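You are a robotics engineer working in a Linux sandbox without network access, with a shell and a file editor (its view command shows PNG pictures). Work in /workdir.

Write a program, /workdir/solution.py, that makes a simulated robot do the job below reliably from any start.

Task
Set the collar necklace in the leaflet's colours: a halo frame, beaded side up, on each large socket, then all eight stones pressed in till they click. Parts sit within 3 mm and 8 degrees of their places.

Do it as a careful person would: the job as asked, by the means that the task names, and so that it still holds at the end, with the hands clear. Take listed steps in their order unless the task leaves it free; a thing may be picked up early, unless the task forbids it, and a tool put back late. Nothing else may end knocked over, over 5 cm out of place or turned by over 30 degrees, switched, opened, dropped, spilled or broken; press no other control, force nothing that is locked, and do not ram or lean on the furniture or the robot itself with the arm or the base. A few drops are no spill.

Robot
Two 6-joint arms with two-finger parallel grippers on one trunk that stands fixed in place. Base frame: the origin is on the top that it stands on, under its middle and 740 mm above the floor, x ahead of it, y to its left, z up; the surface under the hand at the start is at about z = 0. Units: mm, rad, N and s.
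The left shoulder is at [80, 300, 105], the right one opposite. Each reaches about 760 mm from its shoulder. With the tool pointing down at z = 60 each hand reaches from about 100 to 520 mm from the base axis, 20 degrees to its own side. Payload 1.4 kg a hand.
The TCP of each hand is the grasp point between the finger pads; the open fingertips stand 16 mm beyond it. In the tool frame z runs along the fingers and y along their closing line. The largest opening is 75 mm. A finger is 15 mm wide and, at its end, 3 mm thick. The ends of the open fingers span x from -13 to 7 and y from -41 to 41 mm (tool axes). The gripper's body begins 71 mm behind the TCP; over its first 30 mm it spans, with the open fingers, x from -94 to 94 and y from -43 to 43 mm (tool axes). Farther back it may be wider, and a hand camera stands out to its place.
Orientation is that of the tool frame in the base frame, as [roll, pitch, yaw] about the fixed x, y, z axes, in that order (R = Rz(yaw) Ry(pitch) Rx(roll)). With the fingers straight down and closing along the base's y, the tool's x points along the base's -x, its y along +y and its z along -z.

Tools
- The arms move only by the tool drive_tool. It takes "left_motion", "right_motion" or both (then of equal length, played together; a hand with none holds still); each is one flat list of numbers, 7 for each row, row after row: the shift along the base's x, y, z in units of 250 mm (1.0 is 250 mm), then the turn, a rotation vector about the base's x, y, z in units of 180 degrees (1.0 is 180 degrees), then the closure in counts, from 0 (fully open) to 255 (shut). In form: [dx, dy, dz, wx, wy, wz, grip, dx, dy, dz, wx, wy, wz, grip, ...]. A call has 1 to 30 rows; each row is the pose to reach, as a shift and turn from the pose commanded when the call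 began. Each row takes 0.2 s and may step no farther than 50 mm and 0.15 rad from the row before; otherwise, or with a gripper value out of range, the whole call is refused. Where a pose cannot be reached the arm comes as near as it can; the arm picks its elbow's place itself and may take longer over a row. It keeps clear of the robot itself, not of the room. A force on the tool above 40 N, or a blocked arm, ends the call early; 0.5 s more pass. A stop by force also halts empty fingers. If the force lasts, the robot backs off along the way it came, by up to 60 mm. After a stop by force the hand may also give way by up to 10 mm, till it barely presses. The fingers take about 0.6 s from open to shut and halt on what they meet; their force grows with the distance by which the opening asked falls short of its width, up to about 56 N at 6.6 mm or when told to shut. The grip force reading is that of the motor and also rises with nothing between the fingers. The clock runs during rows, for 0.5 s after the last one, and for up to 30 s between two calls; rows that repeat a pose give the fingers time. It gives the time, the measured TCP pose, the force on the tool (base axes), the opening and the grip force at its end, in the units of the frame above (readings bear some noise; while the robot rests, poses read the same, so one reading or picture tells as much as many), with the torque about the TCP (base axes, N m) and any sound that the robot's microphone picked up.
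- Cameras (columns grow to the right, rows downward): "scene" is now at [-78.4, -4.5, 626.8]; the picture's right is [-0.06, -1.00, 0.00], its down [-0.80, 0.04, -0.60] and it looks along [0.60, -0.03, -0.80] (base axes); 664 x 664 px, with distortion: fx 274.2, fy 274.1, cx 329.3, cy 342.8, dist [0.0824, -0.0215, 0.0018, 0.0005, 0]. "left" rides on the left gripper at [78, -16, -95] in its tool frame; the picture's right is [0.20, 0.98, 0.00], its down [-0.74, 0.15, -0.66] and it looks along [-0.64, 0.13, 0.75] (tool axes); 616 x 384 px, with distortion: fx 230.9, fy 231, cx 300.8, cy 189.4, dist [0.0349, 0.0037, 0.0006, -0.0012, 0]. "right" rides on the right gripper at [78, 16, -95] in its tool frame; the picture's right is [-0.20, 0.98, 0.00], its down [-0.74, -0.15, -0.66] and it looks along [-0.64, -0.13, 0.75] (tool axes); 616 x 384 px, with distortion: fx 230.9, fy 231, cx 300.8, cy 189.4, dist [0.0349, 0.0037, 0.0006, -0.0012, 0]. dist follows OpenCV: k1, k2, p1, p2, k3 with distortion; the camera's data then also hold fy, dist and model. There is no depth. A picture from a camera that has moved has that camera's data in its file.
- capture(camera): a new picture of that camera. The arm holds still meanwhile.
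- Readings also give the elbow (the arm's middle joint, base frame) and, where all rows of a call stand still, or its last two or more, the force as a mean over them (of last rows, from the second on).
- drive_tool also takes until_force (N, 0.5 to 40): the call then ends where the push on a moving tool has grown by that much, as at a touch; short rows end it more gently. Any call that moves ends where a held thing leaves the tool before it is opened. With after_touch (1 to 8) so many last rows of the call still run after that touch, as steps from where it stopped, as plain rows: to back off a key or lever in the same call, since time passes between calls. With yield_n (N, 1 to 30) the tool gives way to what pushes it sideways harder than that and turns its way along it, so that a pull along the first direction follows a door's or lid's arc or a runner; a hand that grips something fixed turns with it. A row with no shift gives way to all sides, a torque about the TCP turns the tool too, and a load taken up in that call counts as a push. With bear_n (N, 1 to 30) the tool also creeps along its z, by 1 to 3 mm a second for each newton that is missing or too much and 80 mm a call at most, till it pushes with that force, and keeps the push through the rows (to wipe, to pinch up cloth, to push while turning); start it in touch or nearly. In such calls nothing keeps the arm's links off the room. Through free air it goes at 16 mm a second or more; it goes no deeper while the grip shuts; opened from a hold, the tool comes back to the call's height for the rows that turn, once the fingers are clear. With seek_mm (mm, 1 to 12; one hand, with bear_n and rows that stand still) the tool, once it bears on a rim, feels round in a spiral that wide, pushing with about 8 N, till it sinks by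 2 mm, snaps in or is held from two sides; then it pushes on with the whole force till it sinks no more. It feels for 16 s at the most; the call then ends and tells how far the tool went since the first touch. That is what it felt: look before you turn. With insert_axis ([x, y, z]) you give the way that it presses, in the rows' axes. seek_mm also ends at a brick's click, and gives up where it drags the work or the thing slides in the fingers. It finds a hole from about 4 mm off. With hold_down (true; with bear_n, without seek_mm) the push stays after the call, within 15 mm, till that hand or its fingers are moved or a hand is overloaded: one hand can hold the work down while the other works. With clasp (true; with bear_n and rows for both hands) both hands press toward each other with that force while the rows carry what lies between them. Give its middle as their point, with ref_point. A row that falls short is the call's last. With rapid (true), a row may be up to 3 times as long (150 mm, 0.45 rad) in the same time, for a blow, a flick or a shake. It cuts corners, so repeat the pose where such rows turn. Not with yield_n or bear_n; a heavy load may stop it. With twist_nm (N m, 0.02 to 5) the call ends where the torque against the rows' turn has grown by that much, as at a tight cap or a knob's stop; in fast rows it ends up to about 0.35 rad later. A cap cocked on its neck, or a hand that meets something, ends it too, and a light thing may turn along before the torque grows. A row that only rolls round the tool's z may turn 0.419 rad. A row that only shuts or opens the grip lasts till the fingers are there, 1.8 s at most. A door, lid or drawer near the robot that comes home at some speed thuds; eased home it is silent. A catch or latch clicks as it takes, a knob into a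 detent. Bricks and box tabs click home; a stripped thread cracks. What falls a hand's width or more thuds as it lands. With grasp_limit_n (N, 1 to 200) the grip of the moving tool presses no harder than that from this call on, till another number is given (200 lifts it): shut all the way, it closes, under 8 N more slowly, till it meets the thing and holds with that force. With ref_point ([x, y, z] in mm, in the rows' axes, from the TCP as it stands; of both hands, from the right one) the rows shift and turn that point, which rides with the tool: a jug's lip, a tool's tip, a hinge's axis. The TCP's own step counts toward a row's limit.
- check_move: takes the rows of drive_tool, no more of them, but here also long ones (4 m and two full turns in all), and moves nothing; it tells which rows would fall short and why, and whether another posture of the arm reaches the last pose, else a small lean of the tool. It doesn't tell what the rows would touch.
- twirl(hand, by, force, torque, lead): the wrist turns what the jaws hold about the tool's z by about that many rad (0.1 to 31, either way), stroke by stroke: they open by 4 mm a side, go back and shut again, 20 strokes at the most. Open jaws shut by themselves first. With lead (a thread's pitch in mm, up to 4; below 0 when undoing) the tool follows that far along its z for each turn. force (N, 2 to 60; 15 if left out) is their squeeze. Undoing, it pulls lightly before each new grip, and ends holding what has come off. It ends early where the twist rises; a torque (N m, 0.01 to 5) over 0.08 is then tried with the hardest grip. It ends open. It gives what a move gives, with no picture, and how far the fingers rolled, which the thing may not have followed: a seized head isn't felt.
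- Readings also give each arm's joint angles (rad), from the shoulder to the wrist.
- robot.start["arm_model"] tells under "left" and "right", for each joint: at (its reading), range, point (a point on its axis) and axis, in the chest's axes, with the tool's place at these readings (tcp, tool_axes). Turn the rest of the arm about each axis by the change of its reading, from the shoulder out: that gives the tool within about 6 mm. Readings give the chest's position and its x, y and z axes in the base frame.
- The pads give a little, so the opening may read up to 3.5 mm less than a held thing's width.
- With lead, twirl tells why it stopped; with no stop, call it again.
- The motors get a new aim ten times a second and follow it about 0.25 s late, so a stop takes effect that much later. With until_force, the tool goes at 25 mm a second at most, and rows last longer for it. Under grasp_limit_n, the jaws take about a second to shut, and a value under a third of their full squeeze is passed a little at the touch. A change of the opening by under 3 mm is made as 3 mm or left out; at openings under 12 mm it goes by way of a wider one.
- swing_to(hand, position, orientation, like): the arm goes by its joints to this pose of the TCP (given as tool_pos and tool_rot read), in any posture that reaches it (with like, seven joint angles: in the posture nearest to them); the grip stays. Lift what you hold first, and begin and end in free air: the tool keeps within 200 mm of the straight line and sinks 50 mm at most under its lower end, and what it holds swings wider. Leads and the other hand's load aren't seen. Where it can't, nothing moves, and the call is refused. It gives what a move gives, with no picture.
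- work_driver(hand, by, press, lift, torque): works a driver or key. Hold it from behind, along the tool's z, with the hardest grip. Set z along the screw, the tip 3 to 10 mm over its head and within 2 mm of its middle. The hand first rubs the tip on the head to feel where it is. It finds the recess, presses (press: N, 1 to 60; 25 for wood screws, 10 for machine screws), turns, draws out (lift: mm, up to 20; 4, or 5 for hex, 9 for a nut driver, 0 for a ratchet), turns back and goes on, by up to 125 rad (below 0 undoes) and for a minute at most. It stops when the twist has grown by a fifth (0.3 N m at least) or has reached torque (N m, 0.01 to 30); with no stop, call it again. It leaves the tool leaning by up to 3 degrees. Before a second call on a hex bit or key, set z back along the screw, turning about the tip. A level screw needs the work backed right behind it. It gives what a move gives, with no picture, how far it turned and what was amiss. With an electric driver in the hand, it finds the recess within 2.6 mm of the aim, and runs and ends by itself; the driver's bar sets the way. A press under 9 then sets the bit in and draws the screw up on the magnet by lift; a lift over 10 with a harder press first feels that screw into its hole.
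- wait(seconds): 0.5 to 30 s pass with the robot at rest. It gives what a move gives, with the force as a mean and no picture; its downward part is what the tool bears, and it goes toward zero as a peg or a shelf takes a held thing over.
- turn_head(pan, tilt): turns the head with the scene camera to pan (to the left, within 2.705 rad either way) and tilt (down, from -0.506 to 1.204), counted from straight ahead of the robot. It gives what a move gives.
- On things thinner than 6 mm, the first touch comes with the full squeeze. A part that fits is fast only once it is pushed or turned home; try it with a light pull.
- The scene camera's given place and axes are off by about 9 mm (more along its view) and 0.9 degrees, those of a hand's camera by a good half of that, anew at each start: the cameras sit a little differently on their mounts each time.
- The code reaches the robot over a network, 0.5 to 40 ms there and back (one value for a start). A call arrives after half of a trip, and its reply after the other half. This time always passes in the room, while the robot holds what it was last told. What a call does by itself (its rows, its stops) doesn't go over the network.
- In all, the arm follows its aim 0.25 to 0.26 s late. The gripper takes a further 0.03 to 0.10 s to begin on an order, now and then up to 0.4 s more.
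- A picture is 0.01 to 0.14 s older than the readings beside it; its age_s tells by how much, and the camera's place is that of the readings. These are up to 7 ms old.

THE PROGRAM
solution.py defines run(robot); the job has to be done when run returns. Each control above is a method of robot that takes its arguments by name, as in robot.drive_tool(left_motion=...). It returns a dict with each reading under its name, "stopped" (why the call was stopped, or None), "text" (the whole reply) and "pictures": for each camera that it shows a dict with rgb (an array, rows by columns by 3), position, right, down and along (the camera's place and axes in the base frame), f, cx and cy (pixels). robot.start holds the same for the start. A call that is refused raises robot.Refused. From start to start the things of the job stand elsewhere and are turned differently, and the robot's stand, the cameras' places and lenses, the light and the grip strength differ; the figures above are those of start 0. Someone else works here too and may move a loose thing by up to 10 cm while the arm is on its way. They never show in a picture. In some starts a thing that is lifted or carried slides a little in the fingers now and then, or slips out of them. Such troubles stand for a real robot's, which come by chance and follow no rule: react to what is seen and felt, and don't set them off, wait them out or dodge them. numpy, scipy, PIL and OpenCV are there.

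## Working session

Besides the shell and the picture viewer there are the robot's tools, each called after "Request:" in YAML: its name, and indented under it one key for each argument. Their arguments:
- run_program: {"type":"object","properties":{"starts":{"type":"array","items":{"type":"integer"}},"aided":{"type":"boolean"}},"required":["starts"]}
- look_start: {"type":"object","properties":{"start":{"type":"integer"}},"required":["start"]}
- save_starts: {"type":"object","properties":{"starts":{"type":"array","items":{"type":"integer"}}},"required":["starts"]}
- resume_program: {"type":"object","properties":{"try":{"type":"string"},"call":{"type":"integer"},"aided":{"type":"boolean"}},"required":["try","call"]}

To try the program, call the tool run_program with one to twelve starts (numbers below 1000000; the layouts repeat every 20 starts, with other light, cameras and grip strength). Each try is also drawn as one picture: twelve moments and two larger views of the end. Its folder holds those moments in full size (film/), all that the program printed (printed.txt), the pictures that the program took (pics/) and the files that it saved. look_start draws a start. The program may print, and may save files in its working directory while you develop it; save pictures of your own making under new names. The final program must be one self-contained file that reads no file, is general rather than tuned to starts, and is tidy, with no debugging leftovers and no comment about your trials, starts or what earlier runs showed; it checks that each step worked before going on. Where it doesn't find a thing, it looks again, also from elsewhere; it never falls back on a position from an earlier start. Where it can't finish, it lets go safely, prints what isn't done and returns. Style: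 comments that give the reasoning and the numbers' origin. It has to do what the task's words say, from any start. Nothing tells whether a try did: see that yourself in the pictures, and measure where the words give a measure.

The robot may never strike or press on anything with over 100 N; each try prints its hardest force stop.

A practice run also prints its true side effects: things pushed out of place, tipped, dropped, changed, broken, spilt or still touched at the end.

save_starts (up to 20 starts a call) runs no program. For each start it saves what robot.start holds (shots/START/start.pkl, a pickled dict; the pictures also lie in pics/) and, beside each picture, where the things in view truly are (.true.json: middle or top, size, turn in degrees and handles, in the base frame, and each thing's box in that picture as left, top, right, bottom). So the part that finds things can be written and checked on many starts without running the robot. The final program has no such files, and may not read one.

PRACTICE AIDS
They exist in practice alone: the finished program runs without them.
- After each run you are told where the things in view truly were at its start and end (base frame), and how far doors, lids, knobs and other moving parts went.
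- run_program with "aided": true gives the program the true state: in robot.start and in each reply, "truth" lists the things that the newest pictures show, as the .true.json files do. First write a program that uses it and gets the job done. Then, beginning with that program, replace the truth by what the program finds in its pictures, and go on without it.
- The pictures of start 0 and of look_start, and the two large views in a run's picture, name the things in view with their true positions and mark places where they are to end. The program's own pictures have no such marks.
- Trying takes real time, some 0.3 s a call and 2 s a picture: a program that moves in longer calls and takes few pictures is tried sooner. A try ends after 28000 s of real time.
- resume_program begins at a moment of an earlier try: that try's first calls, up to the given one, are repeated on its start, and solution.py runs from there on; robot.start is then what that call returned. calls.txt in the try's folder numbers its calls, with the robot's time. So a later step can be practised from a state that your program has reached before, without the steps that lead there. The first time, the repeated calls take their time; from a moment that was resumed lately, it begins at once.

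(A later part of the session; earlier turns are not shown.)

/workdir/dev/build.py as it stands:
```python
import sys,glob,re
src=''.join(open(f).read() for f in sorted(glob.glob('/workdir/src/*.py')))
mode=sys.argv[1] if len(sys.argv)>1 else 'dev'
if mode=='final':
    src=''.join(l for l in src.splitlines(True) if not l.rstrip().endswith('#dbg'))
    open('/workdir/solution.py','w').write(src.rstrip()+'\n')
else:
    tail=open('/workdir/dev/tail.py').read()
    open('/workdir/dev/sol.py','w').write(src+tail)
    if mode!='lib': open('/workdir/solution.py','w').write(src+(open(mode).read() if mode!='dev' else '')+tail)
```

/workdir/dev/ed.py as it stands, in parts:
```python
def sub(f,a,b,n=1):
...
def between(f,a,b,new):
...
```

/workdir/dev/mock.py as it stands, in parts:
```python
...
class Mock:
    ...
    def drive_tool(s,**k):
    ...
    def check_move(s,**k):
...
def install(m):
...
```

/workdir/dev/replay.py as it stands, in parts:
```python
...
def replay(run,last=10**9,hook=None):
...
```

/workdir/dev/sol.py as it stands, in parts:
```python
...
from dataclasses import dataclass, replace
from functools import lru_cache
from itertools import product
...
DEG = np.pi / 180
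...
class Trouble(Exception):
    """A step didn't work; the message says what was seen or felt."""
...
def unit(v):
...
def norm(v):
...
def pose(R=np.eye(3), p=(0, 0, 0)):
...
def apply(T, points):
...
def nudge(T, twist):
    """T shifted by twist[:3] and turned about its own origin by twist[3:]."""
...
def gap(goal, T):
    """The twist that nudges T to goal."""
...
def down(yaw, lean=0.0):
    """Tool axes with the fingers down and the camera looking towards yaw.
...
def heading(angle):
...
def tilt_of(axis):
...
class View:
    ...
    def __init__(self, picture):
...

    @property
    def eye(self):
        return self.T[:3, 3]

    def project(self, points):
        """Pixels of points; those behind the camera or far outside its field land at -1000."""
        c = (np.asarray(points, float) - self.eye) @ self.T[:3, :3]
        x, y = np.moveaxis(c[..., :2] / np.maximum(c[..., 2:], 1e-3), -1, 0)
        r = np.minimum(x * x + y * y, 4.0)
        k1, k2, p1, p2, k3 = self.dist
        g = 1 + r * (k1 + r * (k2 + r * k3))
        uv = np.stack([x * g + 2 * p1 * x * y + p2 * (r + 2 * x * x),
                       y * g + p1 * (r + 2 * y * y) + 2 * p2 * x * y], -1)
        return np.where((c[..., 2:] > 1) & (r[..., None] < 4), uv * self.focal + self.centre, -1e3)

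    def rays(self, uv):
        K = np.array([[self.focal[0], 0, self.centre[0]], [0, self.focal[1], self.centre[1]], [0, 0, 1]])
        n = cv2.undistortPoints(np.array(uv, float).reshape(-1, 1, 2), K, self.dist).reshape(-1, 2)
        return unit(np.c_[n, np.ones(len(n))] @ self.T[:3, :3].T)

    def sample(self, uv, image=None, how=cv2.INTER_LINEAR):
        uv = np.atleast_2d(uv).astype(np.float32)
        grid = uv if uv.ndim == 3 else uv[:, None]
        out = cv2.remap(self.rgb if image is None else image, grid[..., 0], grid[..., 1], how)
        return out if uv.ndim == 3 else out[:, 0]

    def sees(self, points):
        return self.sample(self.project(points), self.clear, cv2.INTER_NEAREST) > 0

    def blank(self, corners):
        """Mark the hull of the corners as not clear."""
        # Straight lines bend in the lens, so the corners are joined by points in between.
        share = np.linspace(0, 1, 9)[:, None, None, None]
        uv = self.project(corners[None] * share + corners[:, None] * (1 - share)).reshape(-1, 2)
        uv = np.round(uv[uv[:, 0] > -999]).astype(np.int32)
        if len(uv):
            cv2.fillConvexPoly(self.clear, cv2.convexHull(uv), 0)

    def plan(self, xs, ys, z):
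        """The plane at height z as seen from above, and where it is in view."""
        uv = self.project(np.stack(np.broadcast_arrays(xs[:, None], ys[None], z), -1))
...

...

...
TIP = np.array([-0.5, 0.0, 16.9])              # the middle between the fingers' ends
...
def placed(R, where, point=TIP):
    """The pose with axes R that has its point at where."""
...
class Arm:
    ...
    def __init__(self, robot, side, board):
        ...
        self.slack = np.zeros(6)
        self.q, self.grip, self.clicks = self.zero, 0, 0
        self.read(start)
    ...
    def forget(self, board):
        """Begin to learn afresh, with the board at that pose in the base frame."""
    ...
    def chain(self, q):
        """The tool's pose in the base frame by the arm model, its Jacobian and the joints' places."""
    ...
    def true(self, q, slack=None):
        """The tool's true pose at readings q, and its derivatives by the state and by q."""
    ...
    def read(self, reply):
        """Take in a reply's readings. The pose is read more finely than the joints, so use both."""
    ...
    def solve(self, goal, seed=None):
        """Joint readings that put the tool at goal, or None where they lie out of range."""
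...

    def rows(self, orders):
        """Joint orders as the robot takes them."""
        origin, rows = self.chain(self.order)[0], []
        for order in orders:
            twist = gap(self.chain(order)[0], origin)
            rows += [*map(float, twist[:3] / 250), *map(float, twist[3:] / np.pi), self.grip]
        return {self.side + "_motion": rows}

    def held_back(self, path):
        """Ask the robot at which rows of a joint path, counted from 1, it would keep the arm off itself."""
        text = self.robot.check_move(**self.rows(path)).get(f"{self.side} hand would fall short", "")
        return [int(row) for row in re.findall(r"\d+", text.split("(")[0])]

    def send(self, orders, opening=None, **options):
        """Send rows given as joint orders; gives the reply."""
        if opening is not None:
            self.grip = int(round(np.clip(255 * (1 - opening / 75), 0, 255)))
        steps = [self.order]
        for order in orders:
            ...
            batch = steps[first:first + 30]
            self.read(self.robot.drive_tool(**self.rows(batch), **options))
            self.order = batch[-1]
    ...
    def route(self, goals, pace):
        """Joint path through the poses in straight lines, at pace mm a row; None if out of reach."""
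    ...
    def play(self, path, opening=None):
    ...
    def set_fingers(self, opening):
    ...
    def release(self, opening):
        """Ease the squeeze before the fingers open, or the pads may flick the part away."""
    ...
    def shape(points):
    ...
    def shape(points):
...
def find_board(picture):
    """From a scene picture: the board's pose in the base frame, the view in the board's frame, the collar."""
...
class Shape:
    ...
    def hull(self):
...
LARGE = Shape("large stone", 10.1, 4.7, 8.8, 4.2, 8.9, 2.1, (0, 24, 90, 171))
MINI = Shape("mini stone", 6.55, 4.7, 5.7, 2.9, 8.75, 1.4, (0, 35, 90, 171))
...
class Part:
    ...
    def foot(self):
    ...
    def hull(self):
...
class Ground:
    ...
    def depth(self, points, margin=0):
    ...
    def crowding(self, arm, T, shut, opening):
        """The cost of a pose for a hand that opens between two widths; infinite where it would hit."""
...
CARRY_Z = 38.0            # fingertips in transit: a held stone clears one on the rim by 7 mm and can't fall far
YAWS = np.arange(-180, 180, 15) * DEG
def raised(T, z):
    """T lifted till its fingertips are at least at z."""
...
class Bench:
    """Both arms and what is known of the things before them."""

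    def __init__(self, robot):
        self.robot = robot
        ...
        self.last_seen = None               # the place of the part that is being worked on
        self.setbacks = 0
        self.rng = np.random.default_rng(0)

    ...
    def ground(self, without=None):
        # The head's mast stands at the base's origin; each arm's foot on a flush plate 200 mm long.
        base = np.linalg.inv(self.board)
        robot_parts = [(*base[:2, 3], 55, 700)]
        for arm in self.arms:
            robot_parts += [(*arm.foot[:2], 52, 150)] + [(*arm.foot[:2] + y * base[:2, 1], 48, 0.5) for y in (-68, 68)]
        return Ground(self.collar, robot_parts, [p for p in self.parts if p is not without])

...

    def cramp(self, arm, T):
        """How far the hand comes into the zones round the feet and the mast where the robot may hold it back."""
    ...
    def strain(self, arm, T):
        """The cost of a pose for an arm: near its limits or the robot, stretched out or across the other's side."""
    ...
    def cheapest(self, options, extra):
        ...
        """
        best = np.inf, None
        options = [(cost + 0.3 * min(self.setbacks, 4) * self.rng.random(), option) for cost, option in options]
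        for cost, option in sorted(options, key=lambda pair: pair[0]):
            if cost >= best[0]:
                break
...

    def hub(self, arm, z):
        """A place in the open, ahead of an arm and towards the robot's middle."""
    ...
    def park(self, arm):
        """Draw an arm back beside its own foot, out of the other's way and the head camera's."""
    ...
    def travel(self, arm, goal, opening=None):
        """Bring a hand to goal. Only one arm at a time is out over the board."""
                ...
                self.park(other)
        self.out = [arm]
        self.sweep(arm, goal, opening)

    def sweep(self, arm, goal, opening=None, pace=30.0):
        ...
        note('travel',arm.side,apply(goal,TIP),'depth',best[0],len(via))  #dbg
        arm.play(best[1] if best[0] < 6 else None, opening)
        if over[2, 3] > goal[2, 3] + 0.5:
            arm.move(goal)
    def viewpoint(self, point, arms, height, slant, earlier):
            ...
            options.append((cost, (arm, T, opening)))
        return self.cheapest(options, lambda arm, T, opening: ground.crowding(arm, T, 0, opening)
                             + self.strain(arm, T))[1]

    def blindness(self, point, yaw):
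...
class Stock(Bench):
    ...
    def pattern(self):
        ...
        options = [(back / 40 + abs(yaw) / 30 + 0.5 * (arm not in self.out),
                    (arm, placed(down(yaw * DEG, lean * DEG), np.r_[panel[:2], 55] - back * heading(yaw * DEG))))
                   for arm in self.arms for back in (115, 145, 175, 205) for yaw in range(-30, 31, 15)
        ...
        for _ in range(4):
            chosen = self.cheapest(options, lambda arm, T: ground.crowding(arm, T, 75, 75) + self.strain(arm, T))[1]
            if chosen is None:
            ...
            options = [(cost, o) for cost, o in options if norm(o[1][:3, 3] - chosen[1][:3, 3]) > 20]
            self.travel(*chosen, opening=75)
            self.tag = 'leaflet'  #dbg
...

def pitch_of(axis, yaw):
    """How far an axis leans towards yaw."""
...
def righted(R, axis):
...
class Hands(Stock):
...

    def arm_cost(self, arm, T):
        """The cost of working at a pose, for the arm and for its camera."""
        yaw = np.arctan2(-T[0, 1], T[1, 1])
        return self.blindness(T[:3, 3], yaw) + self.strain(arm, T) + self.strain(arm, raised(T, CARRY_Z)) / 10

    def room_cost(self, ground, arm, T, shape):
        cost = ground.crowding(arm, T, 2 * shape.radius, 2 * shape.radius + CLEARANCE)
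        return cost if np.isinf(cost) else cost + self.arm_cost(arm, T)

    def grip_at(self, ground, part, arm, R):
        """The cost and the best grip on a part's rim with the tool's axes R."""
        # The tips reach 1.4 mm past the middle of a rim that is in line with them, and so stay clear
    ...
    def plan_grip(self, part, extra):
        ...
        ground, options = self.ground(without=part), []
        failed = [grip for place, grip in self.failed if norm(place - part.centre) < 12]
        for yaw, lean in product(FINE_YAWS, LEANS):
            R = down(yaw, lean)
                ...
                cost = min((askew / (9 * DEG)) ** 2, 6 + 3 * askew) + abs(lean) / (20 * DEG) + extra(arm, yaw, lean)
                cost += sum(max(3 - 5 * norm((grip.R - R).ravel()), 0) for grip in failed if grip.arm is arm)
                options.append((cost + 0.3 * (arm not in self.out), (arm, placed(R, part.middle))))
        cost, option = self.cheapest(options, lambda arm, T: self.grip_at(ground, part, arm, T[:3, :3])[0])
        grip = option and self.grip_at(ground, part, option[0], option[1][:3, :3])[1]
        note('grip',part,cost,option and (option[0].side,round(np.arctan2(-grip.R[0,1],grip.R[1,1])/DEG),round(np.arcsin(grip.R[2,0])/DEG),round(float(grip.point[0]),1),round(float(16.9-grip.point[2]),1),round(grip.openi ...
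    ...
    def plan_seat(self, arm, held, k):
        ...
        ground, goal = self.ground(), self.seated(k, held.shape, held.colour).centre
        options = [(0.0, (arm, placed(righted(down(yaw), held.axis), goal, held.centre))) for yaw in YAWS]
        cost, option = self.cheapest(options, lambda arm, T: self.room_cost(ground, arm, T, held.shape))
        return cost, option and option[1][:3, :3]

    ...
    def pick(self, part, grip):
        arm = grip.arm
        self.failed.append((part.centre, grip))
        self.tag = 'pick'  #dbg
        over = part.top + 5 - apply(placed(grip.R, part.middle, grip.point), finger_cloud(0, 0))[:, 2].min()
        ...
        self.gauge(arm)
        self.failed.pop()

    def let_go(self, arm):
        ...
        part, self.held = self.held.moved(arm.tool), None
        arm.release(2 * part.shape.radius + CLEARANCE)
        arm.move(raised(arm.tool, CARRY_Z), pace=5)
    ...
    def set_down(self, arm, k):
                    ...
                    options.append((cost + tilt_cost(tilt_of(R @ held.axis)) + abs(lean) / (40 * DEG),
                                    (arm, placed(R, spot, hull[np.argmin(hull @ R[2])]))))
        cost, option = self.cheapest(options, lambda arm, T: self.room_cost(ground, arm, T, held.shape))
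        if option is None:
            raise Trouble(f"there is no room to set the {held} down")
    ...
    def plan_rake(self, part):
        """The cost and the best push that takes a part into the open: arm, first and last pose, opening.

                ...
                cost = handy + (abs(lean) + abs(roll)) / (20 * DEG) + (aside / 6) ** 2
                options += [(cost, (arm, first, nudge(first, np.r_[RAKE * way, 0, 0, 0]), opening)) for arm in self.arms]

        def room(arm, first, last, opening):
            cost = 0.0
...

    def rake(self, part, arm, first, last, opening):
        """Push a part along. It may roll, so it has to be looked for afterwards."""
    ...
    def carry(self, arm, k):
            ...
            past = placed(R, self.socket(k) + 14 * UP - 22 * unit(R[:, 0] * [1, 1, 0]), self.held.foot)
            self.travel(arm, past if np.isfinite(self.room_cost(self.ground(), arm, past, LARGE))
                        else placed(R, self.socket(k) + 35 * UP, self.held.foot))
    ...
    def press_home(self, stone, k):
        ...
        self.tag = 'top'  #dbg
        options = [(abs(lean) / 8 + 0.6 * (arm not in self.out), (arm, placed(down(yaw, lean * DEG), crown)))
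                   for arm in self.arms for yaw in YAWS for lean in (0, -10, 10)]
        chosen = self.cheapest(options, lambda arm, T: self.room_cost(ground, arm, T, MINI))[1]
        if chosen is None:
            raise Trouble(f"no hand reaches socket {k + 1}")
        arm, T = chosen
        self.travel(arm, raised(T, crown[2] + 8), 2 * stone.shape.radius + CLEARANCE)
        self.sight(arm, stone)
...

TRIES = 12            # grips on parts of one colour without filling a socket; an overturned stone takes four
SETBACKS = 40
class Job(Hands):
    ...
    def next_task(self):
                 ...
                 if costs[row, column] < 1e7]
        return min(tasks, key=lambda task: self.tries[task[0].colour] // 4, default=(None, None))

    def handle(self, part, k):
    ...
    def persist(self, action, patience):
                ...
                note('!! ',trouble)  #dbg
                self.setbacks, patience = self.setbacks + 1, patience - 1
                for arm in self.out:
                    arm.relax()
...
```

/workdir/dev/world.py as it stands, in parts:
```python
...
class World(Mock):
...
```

View /tmp/a.png

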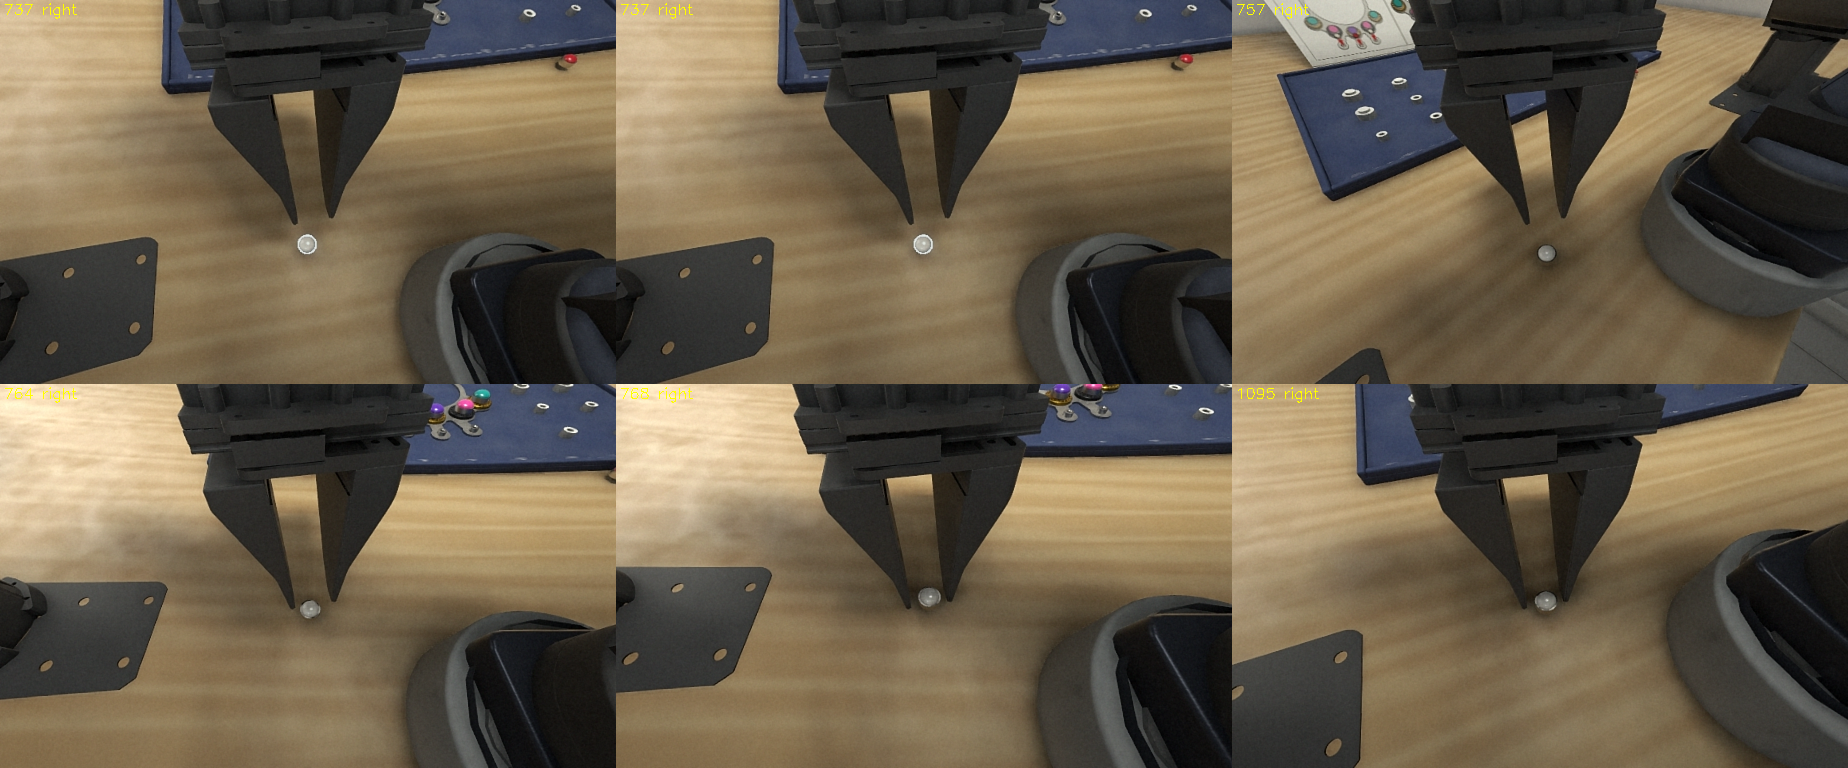

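```bash
cd /workdir && cat dev/world.py dev/why.py; cat dev/mock.py | head -70
```

```text
# logic test: kinematic mock + perception oracle.  usage: world.py layouts...
import sys;sys.path.insert(0,'/workdir/dev')
from mock import *
import sv,io,contextlib
class World(Mock):
    def __init__(s,l):
        super().__init__(l);s.parts=[];s.held=None;s.seat={};s.hits=[]
        T=true_parts(l)+[('white mini',np.array(p,float),0) for k,p in ((17,(24,-47,14)),(18,(84,48,14)),(13,(49,-7,14)),(0,(40,30,14)),(14,(100,150,14))) if k==l]
        rng=np.random.default_rng(l+int(sys.argv[0]=='x'))
        for n,c,t in T:
            if not any(w in n for w in('frame','snap','mini')): continue
            sh=sv.shape_of(n);ax=rot(heading(rng.uniform(0,6.3))*t*DEG)@UP
            s.parts.append(Part(sh,n.split()[0],c+ax*(.4 if sh is FRAME else 2.3 if sh is LARGE else 2.8),ax,.6))
    def contact(s,a,q):
        if s.held and s.held[0] is a:
            for _ in range(3):
                T,_,J=a.true(q);p=s.held[1].moved(T);low=p.hull[:,2].min();d=norm((s.job.socket(slice(0,8))-p.foot)[:,:2])
                floor=s.G.support(p.centre)-(1.5 if tilt_of(p.axis)>.15 else .5)
                if d.min()<2 and p.shape is not FRAME:
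                    floor=SOCKET_Z-2.6
                    if low<floor-12: s.heard='snap'
                if low<floor: q=q.copy();q[1]+=(floor-low)/J[2,1]
        return q
    def grip(s,a,w):
        if s.held and s.held[0] is a:
            r=s.held[1].shape.radius
            if w<2*r: return 2*r-2
            p=s.held[1].moved(a.tool);s.held=None;t=tilt_of(p.axis)/DEG
            if p.shape is not FRAME:
                t=p.shape.rests[0 if t<12 else 1 if t<68 else 2 if t<98 else 3];p.axis=unit(p.axis*[1,1,0]+1e-9)*np.sin(t*DEG)+np.cos(t*DEG)*UP
                p.centre=p.centre+(s.G.support(p.centre)-p.hull[:,2].min())*UP
                if t>120: p.axis=rot(np.random.uniform(0,6.3)*UP)@p.axis
            s.parts.append(p)
        elif w<1:
            for p in s.parts:
                if norm(p.middle-apply(a.tool,TIP))<5: s.parts.remove(p);h=p.moved(np.linalg.inv(a.tool));h.axis=unit(h.axis*[1,0,1]);s.held=a,h;return 2*p.shape.radius-2
        return w
    def drive_tool(s,**k):
        r=super().drive_tool(**k)
        return r
def go(l,patch=None):
    m=World(l);install(m);fb=sol.__dict__.setdefault('_fb',sol.find_board);found=fb(m.start['pictures']['scene']);sol.find_board=lambda p:found
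    def loc(arm,view,collar,doubt): view.placed=True;arm.spread=arm.spread*0+np.eye(30)*1e-9;return collar
    sol.locate=loc
    def rec(frame):
        def f(views,point,ground):
            if not best_views(views,point): return None
            for p in m.parts:
                if (p.shape is FRAME)==frame and norm(p.middle[:2]-point[:2])<8: return replace(p,colour=p.colour if p.axis[2]>-.3 else None)
        return f
    sol.recognise_frame,sol.recognise_stone=rec(True),rec(False)
    sol.hints=lambda v,g,lo,hi:[[(1,p.middle) for p in m.parts if (p.shape is FRAME)==f and (p.centre[:2]>lo).all() and (p.centre[:2]<hi).all()] for f in(True,False)]
    sol.fit_part=lambda part,*a,**k:replace(part,score=.6)
    sol.Patch=type('P',(),dict(__init__=lambda s,*a:None,shifts=lambda s,d:None));sol.Arm.press=lambda s,*a:setattr(s,'clicks',s.clicks+1)
    sol.read_leaflet=lambda v:[{c:0.} for c in 'gold black gold black gold teal pink purple pink teal white red white'.split()]
    sol._NOTES.clear();sol._EV.clear();j=m.job=sol.Job(m);m.G=Ground(found[2],[]);t=time.time();out=io.StringIO()
    if patch: patch(m,j)
    with contextlib.redirect_stdout(out): j.persist(j.step,SETBACKS);j.persist(j.retire,5);j.report()
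    N=sol._NOTES;open(f'/tmp/notes{l}.txt','w').write('\n'.join(N))
    g=[n.split() for n in N if '] grip' in n];d=[n for n in N if '] down' in n]
    print(l,'calls',m.calls,'checks',getattr(m,'checks',0),'cpu %.0f'%(time.time()-t),len(j.frames),len(j.stones),'restages',len(d),'grip costs',' '.join(x[[i for i,w in enumerate(x) if w in('frame','stone')][0]+1][:3] for x in g),'|',' '.join(x for x in out.getvalue().splitlines() if not x.startswith('All'))[:500],flush=True)
if __name__=='__main__':
    for l in sys.argv[1:]:
        try: go(int(l))
        except Exception:
            import traceback;print(l,traceback.format_exc()[-700:]);open(f'/tmp/notes{l}.txt','w').write('\n'.join(sol._NOTES))
# why.py layout name-part x y : why grips are refused
import sys;sys.path.insert(0,'/workdir/dev')
from world import *
l=int(sys.argv[1]);m=World(l);install(m);found=sol.find_board(m.start['pictures']['scene']);j=sol.Job(m);j.board,_,j.collar=found
for a in j.arms: a.forget(j.board)
j.loose=list(m.parts);p=min(m.parts,key=lambda p:norm(p.centre[:2]-[float(x) for x in sys.argv[2:4]]))
print(p,p.centre,tilt_of(p.axis)/DEG,np.arctan2(p.axis[1],p.axis[0])/DEG,'base',apply(j.board,p.centre),'feet',[a.foot for a in j.arms],[round(norm((a.foot-p.centre)[:2])) for a in j.arms])
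print('near',[(str(q),(q.centre-p.centre).round()) for q in m.parts if 0<norm(q.centre-p.centre)<60])
g=j.ground(without=p);a=min(j.arms,key=lambda a:norm(a.foot-p.centre))

for az in (range(0,360,45) if tilt_of(p.axis)>.2 else [0]):
    t=tilt_of(p.axis);mid=p.middle;p.axis=np.sin(t)*heading(az*DEG)+np.cos(t)*UP;p.centre=mid+p.axis*p.shape.rim/2;t0=time.time()
    j.plan_grip(p,lambda *a:0);print(az,sol._NOTES[-1],'%.1fs'%(time.time()-t0))

t0=time.time();o=j.plan_rake(p);print(o and (o[0].side,apply(o[1],TIP),apply(o[2],TIP),-o[1][:3,0],o[1][:3,2]),time.time()-t0)
# kinematics-only stand-in for the robot: blank pictures, exact joints
import sys;sys.path.insert(0,'/workdir/dev')
import sol,pickle,json,glob,copy,time
from sol import *
from old import truth as true_parts
class Mock:
    class Refused(Exception): pass
    def __init__(s,layout):
        s.start=pickle.load(open(f'/workdir/shots/{layout}/start.pkl','rb'));s.layout=layout
        T={}
        for f in glob.glob(f'/workdir/shots/{layout}/pics/*.true.json'):
            for t in json.load(open(f))['things']: T[(t['name'],tuple(t['centre']))]=t
        s.start['truth']=list(T.values());s.calls=0;s.arms={};s.t=0;s.heard=None
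        s.state={k:v for k,v in s.start.items() if k not in('pictures','truth','arm_model')}
    def bind(s,arm): s.arms[arm.side]=arm;arm.mock_order=arm.order.copy();arm.mock_q=arm.q.copy()
    def contact(s,a,q): return q
    def grip(s,a,w): return w
    def drive_tool(s,**k):
        s.calls+=1;s.heard=None
        for h,a in s.arms.items():
            rows=k.get(h+'_motion')
            if rows is None: continue
            rows=np.reshape(rows,(-1,7));assert 1<=len(rows)<=30,len(rows);s.t+=.2*len(rows)+.5
            T0=a.chain(a.mock_order)[0];q=a.mock_order.copy();last=T0
            for r in rows:
                G=nudge(T0,np.r_[r[:3]*250,r[3:6]*np.pi]);d=gap(G,last);assert norm(d[:3])<=50 and norm(d[3:])<=.15,d;last=G
                for _ in range(6):
                    T,J,_=a.chain(q);q=q+np.linalg.lstsq(J,gap(G,T),rcond=None)[0]
                if (q<a.limits[:,0]).any() or (q>a.limits[:,1]).any(): print('LIMIT',h,q/DEG)
                a.mock_q=s.contact(a,np.clip(a.mock_q,q-FRICTION,q+FRICTION))
            a.mock_order=q;T=a.chain(a.mock_q)[0]
            s.state[h+'_tool_pos']=T[:3,3];s.state[h+'_tool_rot']=Rotation.from_matrix(T[:3,:3]).as_euler('xyz');s.state[h+'_joint angles']=np.insert(a.mock_q,2,0)
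            s.state[h+'_grip_width']=s.grip(a,75*(1-rows[-1,6]/255))
        return {**s.state,'stopped':None,**({'heard':s.heard} if s.heard else {})}
    def check_move(s,**k):
        s.calls+=1;s.checks=getattr(s,'checks',0)+1;assert all(len(v)<=210 for v in k.values());return {'text':'ok'}
    def capture(s,camera):
        s.calls+=1;return {'pictures':{camera:s.start['pictures'][camera]}}
def install(m):
    init=sol.Arm.__dict__.get('_init') or sol.Arm.__init__;sol.Arm._init=init
    def f(self,*a): init(self,*a);m.bind(self)
    sol.Arm.__init__=f
    def loc(arm,view,collar,doubt): view.placed=True;return collar
    sol.locate=loc
```

```bash
cd /workdir && sed -i 's/np.eye(30)\*1e-9/np.eye(len(DOUBT))*1e-9/' dev/world.py && cat > dev/why.py <<'E'
# why.py layout x y [side]: the cheapest rakes and grips, with the keep-out left aside
import sys;sys.path.insert(0,'/workdir/dev')
from world import *
l=int(sys.argv[1]);m=World(l);install(m);found=sol.find_board(m.start['pictures']['scene']);j=sol.Job(m);j.board,_,j.collar=found
for a in j.arms: a.forget(j.board)
j.loose=list(m.parts);p=min(m.parts,key=lambda p:norm(p.centre[:2]-[float(x) for x in sys.argv[2:4]]))
print(p,p.centre,tilt_of(p.axis)/DEG,'base',apply(j.board,p.centre),[round(norm((a.foot-p.centre)[:2])) for a in j.arms])
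def ypr(T):
    R=T[:3,:3];roll=np.arcsin(R[2,1]);yaw=np.arctan2(-R[0,1],R[1,1]);return np.round([yaw/DEG,np.arcsin(R[2,0]/np.cos(roll))/DEG,roll/DEG])
def all_(options,extra):
    out=[]
    for c,o in options:
        if c>14 or sys.argv[4:] and o[0].side!=sys.argv[4] or np.isinf(j.strain(*o[:2])): continue
        e=extra(*o)
        if np.isfinite(e): out.append((c+e,c,o))
    out.sort(key=lambda x:x[0]);print(len(options),len(out))
    for t,c,o in out[:14]: print('%.1f base %.1f strain %.1f cramp %.0f'%(t,c,j.strain(*o[:2]),j.cramp(*o[:2])),o[0].side,ypr(o[1]),apply(o[1],TIP)-p.middle,o[3:] ,(o[0].solve(o[1])/DEG).round())
    return np.inf,None
if __name__=='__main__':
    j.cheapest=all_;j.plan_grip(p,lambda *a:0);j.plan_rake(p)
E
time python3 dev/why.py 17 -153 -105 left
```

```text
red mini stone [-153.99 -103.74    7.29] 35.0 base [ 119.83 -215.65    7.29] [519, 103]
1728 0
23328 22
17.1 base 9.8 strain 4.4 cramp 56 left [ -0. -10. -26.] [ -4.92 -14.93  -1.29] (0,) [82. 37. 84. 32. 96. 83.]
17.3 base 10.8 strain 4.5 cramp 57 left [ -0. -10. -26.] [ -7.88 -15.16  -1.76] (0,) [82. 37. 84. 32. 97. 83.]
17.4 base 9.8 strain 4.5 cramp 59 left [  5. -10. -26.] [ -3.6  -15.3   -1.29] (0,) [83. 37. 84. 32. 99. 88.]
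17.4 base 8.9 strain 4.6 cramp 61 left [ 10. -10. -26.] [ -2.26 -15.56  -1.29] (0,) [ 83.  37.  84.  34. 102.  93.]
17.6 base 10.9 strain 4.6 cramp 60 left [  5. -10. -26.] [ -6.53 -15.79  -1.76] (0,) [83. 37. 84. 32. 99. 88.]
17.8 base 10.0 strain 4.7 cramp 63 left [ 10. -10. -26.] [ -5.13 -16.3   -1.76] (0,) [ 84.  37.  84.  34. 102.  94.]
17.8 base 9.7 strain 4.6 cramp 62 left [ -0. -20. -26.] [ -1.88 -14.85  -0.12] (0,) [ 86.  37.  85.  31. 108.  86.]
17.9 base 9.5 strain 4.4 cramp 52 left [ 10.   0. -26.] [ -5.35 -15.72  -1.55] (0,) [80. 38. 84. 32. 90. 90.]
17.9 base 10.3 strain 4.6 cramp 63 left [ -0. -20. -26.] [ -4.7  -15.3   -1.04] (0,) [ 86.  37.  85.  31. 108.  86.]
18.0 base 10.1 strain 4.8 cramp 65 left [ 15. -10. -26.] [ -3.69 -16.68  -1.76] (0,) [ 84.  38.  83.  35. 104.  99.]
18.4 base 9.2 strain 4.5 cramp 57 left [  5. -10. -26.] [ -0.68 -14.82  -0.82] (0,) [82. 37. 84. 32. 99. 88.]
18.5 base 10.4 strain 4.4 cramp 51 left [  5.   0. -26.] [ -6.7  -15.19  -1.55] (0,) [79. 38. 83. 33. 87. 85.]
18.5 base 9.2 strain 4.4 cramp 55 left [ -0. -10. -26.] [ -1.97 -14.7   -0.82] (0,) [81. 37. 84. 32. 96. 83.]
18.7 base 10.3 strain 4.3 cramp 49 left [ -0.   0. -26.] [ -8.   -14.55  -1.55] (0,) [78. 39. 81. 34. 85. 80.]
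real	2m9.035s
user	2m8.671s
sys	0m0.146s
```

```bash
cd /workdir && cat > /tmp/via.py <<'E'
import sys;sys.path.insert(0,'/workdir/dev')
from replay import *
out,job=replay('022_start219',797)
arm=job.arms[1];arm.order=arm.q.copy();job.robot.check_move=lambda **k:{}
ground,here=job.ground(),arm.tool;print('here',apply(here,TIP),arm.q/DEG)
point=np.array([-297,153,6.]);tip=np.array([-284.18,156.75,38])
for yaw in YAWS:
  if abs(norm(tip[:2]-point[:2]-12.1*heading(yaw)[:2]))<3.5:
    for lean in (0,-15,-30,20):
        goal=placed(down(yaw,lean*DEG),tip);c=ground.crowding(arm,goal,0,20)+job.strain(arm,goal)
        if np.isinf(c): continue
        print('goal',yaw/DEG,lean,c,arm.solve(goal)/DEG)
        over=goal;hub=job.hub(arm,55);halfway = placed(here[:3, :3], apply(over, TIP)), placed(over[:3, :3], apply(here, TIP))
        for via in ([], halfway[:1], halfway[1:], [placed(down(0), hub)],[placed(here[:3, :3], hub), placed(over[:3, :3], hub)], [raised(here, 100), raised(over, 100)]):
            path=arm.route(list(via)+[over],30)
            print(path and [int(ground.depth(apply(arm.true(q)[0],np.r_[arm.body,[TIP]]),3)) for q in path])
E
python3 /tmp/via.py
```

```text
here [-301.73  160.81   34.39] [ 87.84  27.92  85.11  57.11  82.46 -29.76]
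goal 14.999999999999998 0 1.81039506973186 [79.9  34.62 74.83 72.32 90.25 66.58]
[-23, -23, -23, -23, -24, -24, -24, 564, 573, 574, 576, 574, 573, 572, 570, 569, 569, 568, 563, 563, 560, -37, -37, -37, -37]
[-38, -38, -38, -38, -38, -38, -38, -38, -38, -38, 557, 568, 568, 571, 570, 569, 568, 567, 567, 562, 562, 560, -37, -37, -37, -37]
[-23, -23, -23, -23, -23, 486, 485, 576, 574, 579, 577, 576, 575, 573, 573, 572, 571, 571, 566, 566, 554, -23, -23, -23, -23, -37]
[-24, -35, -36, -36, -37, -38, -39, -39, -40, -41, -42, -43, -44, -44, -45, -46, -35, -40, -41, -42, -42, -43, -44, -45, -45, -46, -46, -47, -46, -45, -44, -42, -41, -47, -45, -44, -42, 548, 549, -38, -37]
[-35, -36, -38, -39, -41, -43, -44, -46, -40, -42, -43, -45, -46, -47, -47, -47, -47, -47, -47, -47, -47, -47, -47, -47, -47, -47, -47, -47, -47, -47, -47, -47, -47, -47, -47, -47, -47, -47, -47, -46, -45, -44, -42, -41, -47, -45, -44, -42, 559, 558, -38, -37]
[-37, -56, -75, -89, -89, -89, -89, -89, -89, -89, -89, 499, 509, 510, 512, 510, 509, 508, 507, 506, 506, 505, 501, 500, 498, -99, -99, -99, -99, -86, -68, -51, -37]
```

```bash
cd /workdir && python3 - <<'E'
import sys;sys.path.insert(0,'/workdir/dev')
from ed import *
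sub('A','''    def rows(self, orders):
        """Joint orders as the robot takes them."""
        origin, rows = self.chain(self.order)[0], []
        for order in orders:
            twist = gap(self.chain(order)[0], origin)
            rows += [*map(float, twist[:3] / 250), *map(float, twist[3:] / np.pi), self.grip]
        return {self.side + "_motion": rows}

    def held_back(self, path):
        """Ask the robot at which rows of a joint path, counted from 1, it would keep the arm off itself."""
        text = self.robot.check_move(**self.rows(path)).get(f"{self.side} hand would fall short", "")
''','''    def rows(self, orders, opening):
        """Joint orders as the robot takes them, with that opening or else the last one."""
        origin, rows = self.chain(self.order)[0], []
        grip = int(round(255 * (1 - (self.wanted if opening is None else opening) / 75)))
        for order in orders:
            twist = gap(self.chain(order)[0], origin)
            rows += [*map(float, twist[:3] / 250), *map(float, twist[3:] / np.pi), grip]
        return {self.side + "_motion": rows}

    def held_back(self, path, opening):
        """Ask the robot at which rows of a joint path, counted from 1, it would keep the arm off itself."""
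        text = self.robot.check_move(**self.rows(path, opening)).get(f"{self.side} hand would fall short", "")
''')
sub('A','''        if opening is not None:
            self.grip = int(round(np.clip(255 * (1 - opening / 75), 0, 255)))
        steps''','''        if opening is not None:
            self.wanted = opening
        steps''')
sub('A','self.read(self.robot.drive_tool(**self.rows(batch), **options))','self.read(self.robot.drive_tool(**self.rows(batch, opening), **options))')
sub('A','self.q, self.grip, self.clicks = self.zero, 0, 0','self.q, self.wanted, self.clicks = self.zero, 75, 0')
E
grep -n "\.grip\b" src/*.py dev/mock.py dev/world.py | head
cat > dev/exp9.py <<'E'
def run(robot):
    import pickle
    b=Bench(robot);rng=np.random.default_rng(1)
    for a in list(b.out): b.park(a)
    for a in b.arms: a.forget(np.eye(4));a.state*=0
    arm=b.arms[1];poses=[]
    for x in range(95,150,6):
        for yaw,lean in ((0,20),(15,10)):
            poses.append(placed(down(yaw*DEG,lean*DEG),np.array([x,-195,15.])))
    for real in (75,0):
        arm.set_fingers(real)
        for want in (75,0):
            r=''
            for T in poses:
                path=[arm.solve(g) for g in (placed(down(0),np.array([320,-170,90.])),raised(T,60),T)]
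                if any(q is None for q in path): r+='-';continue
                path=[(arm.q+path[0])/2,path[0],(path[0]+path[1])/2,*path[1:]]
                r+='x' if 5 in arm.held_back(path,want) else 'o'
            print(real,want,r)
E
python3 dev/build.py dev/exp9.py
```

```text
dev/mock.py:33:            s.state[h+'_grip_width']=s.grip(a,75*(1-rows[-1,6]/255))
```

Request:
run_program:
  starts: [217]

```text
start 217: the program ran to its end; ended at 0 s after 0 calls; force stops 0; side effects: none; picture: runs/023_start217/film.png
truly, at the start (base frame, mm): gold halo frame middle [287.0, 33.0, 17.0], turned -90.0 degrees; black halo frame middle [287.0, 89.0, 17.0], turned -90.0 degrees; gold halo frame middle [287.0, -293.0, 17.0], turned -90.0 degrees; black halo frame middle [287.0, -237.0, 17.0], turned -90.0 degrees; gold halo frame middle [231.0, 89.0, 17.0], turned -90.0 degrees; teal snap stone middle [337.0, -302.0, 15.0], turned 149.0 degrees; pink snap stone middle [269.0, -22.0, 15.0], turned 65.0 degrees; purple snap stone middle [410.0, -64.0, 19.0], turned 59.0 degrees; pink snap stone middle [131.0, -101.0, 15.0], turned -96.0 degrees; teal snap stone middle [197.0, -130.0, 17.0], turned 40.0 degrees; white mini snap middle [217.0, -83.0, 15.0], turned 120.0 degrees; red mini snap middle [114.0, -207.0, 5.0], turned 65.0 degrees; white mini snap middle [291.0, -149.0, 14.0], turned 31.0 degrees; necklace leaflet middle [537.0, -102.0, 133.0], turned -90.0 degrees; necklace project board middle [267.0, -102.0, 9.0], turned -90.0 degrees; collar necklace middle [263.0, -102.0, 11.0], turned -90.0 degrees
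truly, at the end (base frame, mm): gold halo frame middle [287.0, 33.0, 17.0], turned -90.0 degrees; black halo frame middle [287.0, 89.0, 17.0], turned -90.0 degrees; gold halo frame middle [287.0, -293.0, 17.0], turned -90.0 degrees; black halo frame middle [287.0, -237.0, 17.0], turned -90.0 degrees; gold halo frame middle [231.0, 89.0, 17.0], turned -90.0 degrees; teal snap stone middle [337.0, -302.0, 15.0], turned 149.0 degrees; pink snap stone middle [269.0, -22.0, 15.0], turned 65.0 degrees; purple snap stone middle [410.0, -64.0, 19.0], turned 59.0 degrees; pink snap stone middle [131.0, -101.0, 15.0], turned -96.0 degrees; teal snap stone middle [197.0, -130.0, 17.0], turned 40.0 degrees; white mini snap middle [217.0, -83.0, 15.0], turned 120.0 degrees; red mini snap middle [114.0, -207.0, 5.0], turned 65.0 degrees; white mini snap middle [291.0, -149.0, 14.0], turned 31.0 degrees; necklace leaflet middle [537.0, -102.0, 133.0], turned -90.0 degrees; necklace project board middle [267.0, -102.0, 9.0], turned -90.0 degrees; collar necklace middle [263.0, -102.0, 11.0], turned -90.0 degrees
Traceback (most recent call last):
  File "solution.py", line 2317, in run
    try: _run(_Spy(robot))
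         ~~~~^^^^^^^^^^^^^
  File "solution.py", line 2279, in run
    for a in list(b.out): b.park(a)
                          ~~~~~~^^^
  File "solution.py", line 1481, in park
    self.sweep(arm, goal)
    ~~~~~~~~~~^^^^^^^^^^^
  File "solution.py", line 1510, in sweep
    depth = 4 if arm.held_back(path[::-(len(path) // 30 + 1)][::-1]) else depth
                 ~~~~~~~~~~~~~^^^^^^^^^^^^^^^^^^^^^^^^^^^^^^^^^^^^^^
TypeError: Arm.held_back() missing 1 required positional argument: 'opening'

calls 0 real s 0 cpu 1
```

```bash
cd /workdir && python3 - <<'E'
import sys;sys.path.insert(0,'/workdir/dev')
from ed import *
sub('N','''        self.setbacks = 0
''','''        self.attempt = None                 # the arm and the goal of the last travel
        self.failures = []                  # the attempts that ended in a setback
''')
between('N','    def cramp(self, arm, T):','    def hub(self','''    @property
    def pillars(self):
        """Where the arms' feet and the head's mast stand."""
        return np.array([arm.foot for arm in self.arms] + [np.linalg.inv(self.board)[:3, 3]])

    def stood_off(self, T, by):
        """T shifted away from the nearest of the robot's pillars."""
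        away = min((T[:3, 3] - self.pillars) * [1, 1, 0], key=norm)
        return pose(T[:3, :3], T[:3, 3] + by * unit(away))

    def cramp(self, arm, T):
        """How far the hand comes into the zones round the pillars where the robot may hold it back."""
        hand = apply(T, np.r_[arm.body, [TIP]])[:, None]
        return ([125, 125, 135] - norm((hand - self.pillars)[..., :2])).max()

    def strain(self, arm, T):
        """The cost of a pose for an arm: near its limits or the robot, stretched out or across the other's side."""
        across = apply(self.board, T[:3, 3])[1] * (-1 if arm.side == "left" else 1)
        q = arm.solve(T) if across < 260 and norm(T[:2, 3] - arm.foot[:2]) < 620 else None
        # Folded by more than 148 degrees, the arm comes near itself.
        if q is None or arm.room(q) < 2 * DEG or q[2] > 148 * DEG:
            return np.inf
        return (max(1 - arm.room(q) / (12 * DEG), 0) + 2 * max(q[2] - 2.0, 0) + 0.25 * abs(q[5])
                + max(across, 0) / 150 + max(across - 150, 0) / 40 + max(self.cramp(arm, T) - 20, 0) / 50)

    def reachable(self, arm, T, opening):
        """Whether the robot lets a hand come down to a pose, with 5 mm to spare towards itself."""
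        reach = norm(T[:3, 3] - arm.foot)
        if self.cramp(arm, T) < 0 and all(reach < norm(T[:3, 3] - other.foot) + 200 for other in self.arms):
            return True
        path = [arm.solve(goal) for goal in (placed(down(0), self.hub(arm, 90)), raised(T, 60), self.stood_off(T, -5))]
        if any(q is None for q in path):
            return False
        path = [(arm.q + path[0]) / 2, path[0], (path[0] + path[1]) / 2, *path[1:]]
        return len(path) not in arm.held_back(path, opening)

    def grudge(self, arm, T):
        """The cost of a pose like those that have failed: within 40 mm across and 25 degrees."""
        return sum(max(3 - 5 * norm((T - failed)[:3, :3].ravel()), 0) for which, failed in self.failures
                   if which is arm and norm((T - failed)[:2, 3]) < 40)

    def cheapest(self, options, extra):
        """Of (cost, (arm, pose, opening, ...)) pairs, the cheapest in reach once the slow extra(*option) is added.

        After setbacks the costs are shaken a little, so that nothing is tried again just as it was.
        """
        best, shake = (np.inf, None), 0.3 * min(len(self.failures), 4)
        options = [(cost + shake * self.rng.random(), option) for cost, option in options]
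        for cost, option in sorted(options, key=lambda pair: pair[0]):
            if cost >= best[0]:
                break
            cost += self.grudge(*option[:2]) + extra(*option)
            if cost < best[0] and self.reachable(*option[:3]):
                best = cost, option
        return best

''')
sub('N','''        self.out = [arm]
        self.sweep''','''        self.out, self.attempt = [arm], (arm, goal)
        self.sweep''')
sub('N','''        best = np.inf, None
        for via in ([], halfway[:1], halfway[1:], [placed(down(0), hub)],
                    [placed(here[:3, :3], hub), placed(over[:3, :3], hub)], [raised(here, 100), raised(over, 100)]):
''','''        away, back = self.stood_off(here, 70), self.stood_off(over, 70)
        best = np.inf, None
        for via in ([], halfway[:1], halfway[1:], [away, back], [placed(down(0), hub)],
                    [placed(here[:3, :3], hub), placed(over[:3, :3], hub)], [away, placed(down(0), hub), back],
                    [raised(here, 100), raised(over, 100)]):
''')
sub('N','''arm.held_back(path[::-(len(path) // 30 + 1)][::-1]) else''','''arm.held_back(path[::-(len(path) // 30 + 1)][::-1], opening) else''')
sub('N','''        arm.play(best[1] if best[0] < 6 else None, opening)
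''','''        if best[0] > 6:
            raise Trouble(f"the {arm.side} hand finds no free way")
        arm.play(best[1], opening)
''')
sub('N','''        base = np.linalg.inv(self.board)
        robot_parts = [(*base[:2, 3], 55, 700)]
        for arm in self.arms:
            robot_parts += [(*arm.foot[:2], 52, 150)] + [(*arm.foot[:2] + y * base[:2, 1], 48, 0.5) for y in (-68, 68)]
''','''        *feet, mast = self.pillars[:, :2]
        robot_parts = [(*mast, 55, 700)] + [(*foot, 52, 150) for foot in feet]
        robot_parts += [(*foot + y * self.board[1, :2], 48, 0.5) for foot in feet for y in (-68, 68)]
''')
sub('N','''        return self.cheapest(options, lambda arm, T, opening: ground.crowding(arm, T, 0, opening)
                             + self.strain(arm, T))[1]
''','''        return self.cheapest(options, partial(self.room_cost, ground))[1]
''')
sub('N','''    def grudge(self''','''    def room_cost(self, ground, arm, T, opening, shut=0):
        """The cost of a pose for a hand that opens between two widths, and for its arm."""
        cost = ground.crowding(arm, T, shut, opening)
        return cost if np.isinf(cost) else cost + self.strain(arm, T)

    def grudge(self''')
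sub('B','from functools import lru_cache','from functools import lru_cache, partial')
sub('S','''                    (arm, placed(down(yaw * DEG, lean * DEG), np.r_[panel[:2], 55] - back * heading(yaw * DEG))))''','''                    (arm, placed(down(yaw * DEG, lean * DEG), np.r_[panel[:2], 55] - back * heading(yaw * DEG)), 75))''')
sub('S','''self.cheapest(options, lambda arm, T: ground.crowding(arm, T, 75, 75) + self.strain(arm, T))[1]''','''self.cheapest(options, partial(self.room_cost, ground))[1]''')
sub('S','self.travel(*chosen, opening=75)','self.travel(*chosen)')

between('H','    def __init__(self, robot):','    def grip_at(','''    def arm_cost(self, arm, T):
        """The cost of working at a pose, for the arm and for its camera."""
        yaw = np.arctan2(-T[0, 1], T[1, 1])
        return self.blindness(T[:3, 3], yaw) + self.strain(arm, T) + self.strain(arm, raised(T, CARRY_Z)) / 10

    def work_cost(self, ground, arm, T, opening):
        """The cost of a pose at which the fingers open to let go."""
        cost = ground.crowding(arm, T, opening - CLEARANCE, opening)
        return cost if np.isinf(cost) else cost + self.arm_cost(arm, T)

''')
sub('H','''        failed = [grip for place, grip in self.failed if norm(place - part.centre) < 12]
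''','')
sub('H','''                cost += sum(max(3 - 5 * norm((grip.R - R).ravel()), 0) for grip in failed if grip.arm is arm)
                options.append((cost + 0.3 * (arm not in self.out), (arm, placed(R, part.middle))))
        cost, option = self.cheapest(options, lambda arm, T: self.grip_at(ground, part, arm, T[:3, :3])[0])
''','''                options.append((cost + 0.3 * (arm not in self.out), (arm, placed(R, part.middle), span(part))))
        cost, option = self.cheapest(options, lambda arm, T, _: self.grip_at(ground, part, arm, T[:3, :3])[0])
''')
sub('H','''def pitch_of(axis''','''def span(part):
    """The opening that clears a part."""
    return 2 * part.shape.radius + CLEARANCE


def pitch_of(axis''')
sub('H','''        options = [(0.0, (arm, placed(righted(down(yaw), held.axis), goal, held.centre))) for yaw in YAWS]
        cost, option = self.cheapest(options, lambda arm, T: self.room_cost(ground, arm, T, held.shape))
''','''        options = [(0.0, (arm, placed(righted(down(yaw), held.axis), goal, held.centre), span(held))) for yaw in YAWS]
        cost, option = self.cheapest(options, partial(self.work_cost, ground))
''')
sub('H','''        self.failed.append((part.centre, grip))
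''','')
sub('H','''        self.failed.pop()
''','')
sub('H','arm.release(2 * part.shape.radius + CLEARANCE)','arm.release(span(part))')
sub('H','''                                    (arm, placed(R, spot, hull[np.argmin(hull @ R[2])]))))
        cost, option = self.cheapest(options, lambda arm, T: self.room_cost(ground, arm, T, held.shape))
''','''                                    (arm, placed(R, spot, hull[np.argmin(hull @ R[2])]), span(held))))
        cost, option = self.cheapest(options, partial(self.work_cost, ground))
''')
sub('H','arm, first and last pose, opening.','arm, first pose, opening, last pose.')
sub('H','''                options += [(cost, (arm, first, nudge(first, np.r_[RAKE * way, 0, 0, 0]), opening)) for arm in self.arms]

        def room(arm, first, last, opening):''','''                last = pose(first[:3, :3], first[:3, 3] + RAKE * way)
                options += [(cost, (arm, first, opening, last)) for arm in self.arms]

        def room(arm, first, opening, last):''')
sub('H','def rake(self, part, arm, first, last, opening):','def rake(self, part, arm, first, opening, last):')
sub('H','self.room_cost(self.ground(), arm, past, LARGE))','self.work_cost(self.ground(), arm, past, span(self.held)))')
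sub('H','''(arm, placed(down(yaw, lean * DEG), crown)))
''','''(arm, placed(down(yaw, lean * DEG), crown), span(stone)))
''')
sub('H','chosen = self.cheapest(options, lambda arm, T: self.room_cost(ground, arm, T, MINI))[1]','chosen = self.cheapest(options, partial(self.work_cost, ground))[1]')
sub('H','''        arm, T = chosen
        self.travel(arm, raised(T, crown[2] + 8), 2 * stone.shape.radius + CLEARANCE)''','''        arm, T, opening = chosen
        self.travel(arm, raised(T, crown[2] + 8), opening)''')
sub('J','''                self.setbacks, patience = self.setbacks + 1, patience - 1
''','''                patience -= 1
                self.failures += filter(None, [self.attempt])
''')
sub('J','TRIES = 12 ','TRIES = 16 ')
sub('J','''        return min(tasks, key=lambda task: self.tries[task[0].colour] // 4, default=(None, None))
''','''        return min(tasks, default=(None, None), key=lambda task: self.tries[task[0].colour] // 8 + sum(
            norm(T[:2, 3] - task[0].centre[:2]) < 40 for _, T in self.failures) // 2)
''')
E
grep -n "setbacks\|room_cost" src/*.py; python3 dev/build.py dev/exp9.py
```

```text
src/60_bench.py:125:    def room_cost(self, ground, arm, T, opening, shut=0):
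src/60_bench.py:138:        After setbacks the costs are shaken a little, so that nothing is tried again just as it was.
src/60_bench.py:212:        return self.cheapest(options, partial(self.room_cost, ground))[1]
src/70_stock.py:117:            chosen = self.cheapest(options, partial(self.room_cost, ground))[1]
src/90_job.py:188:        """Repeat action while it gives True or fails, up to so many setbacks."""
```

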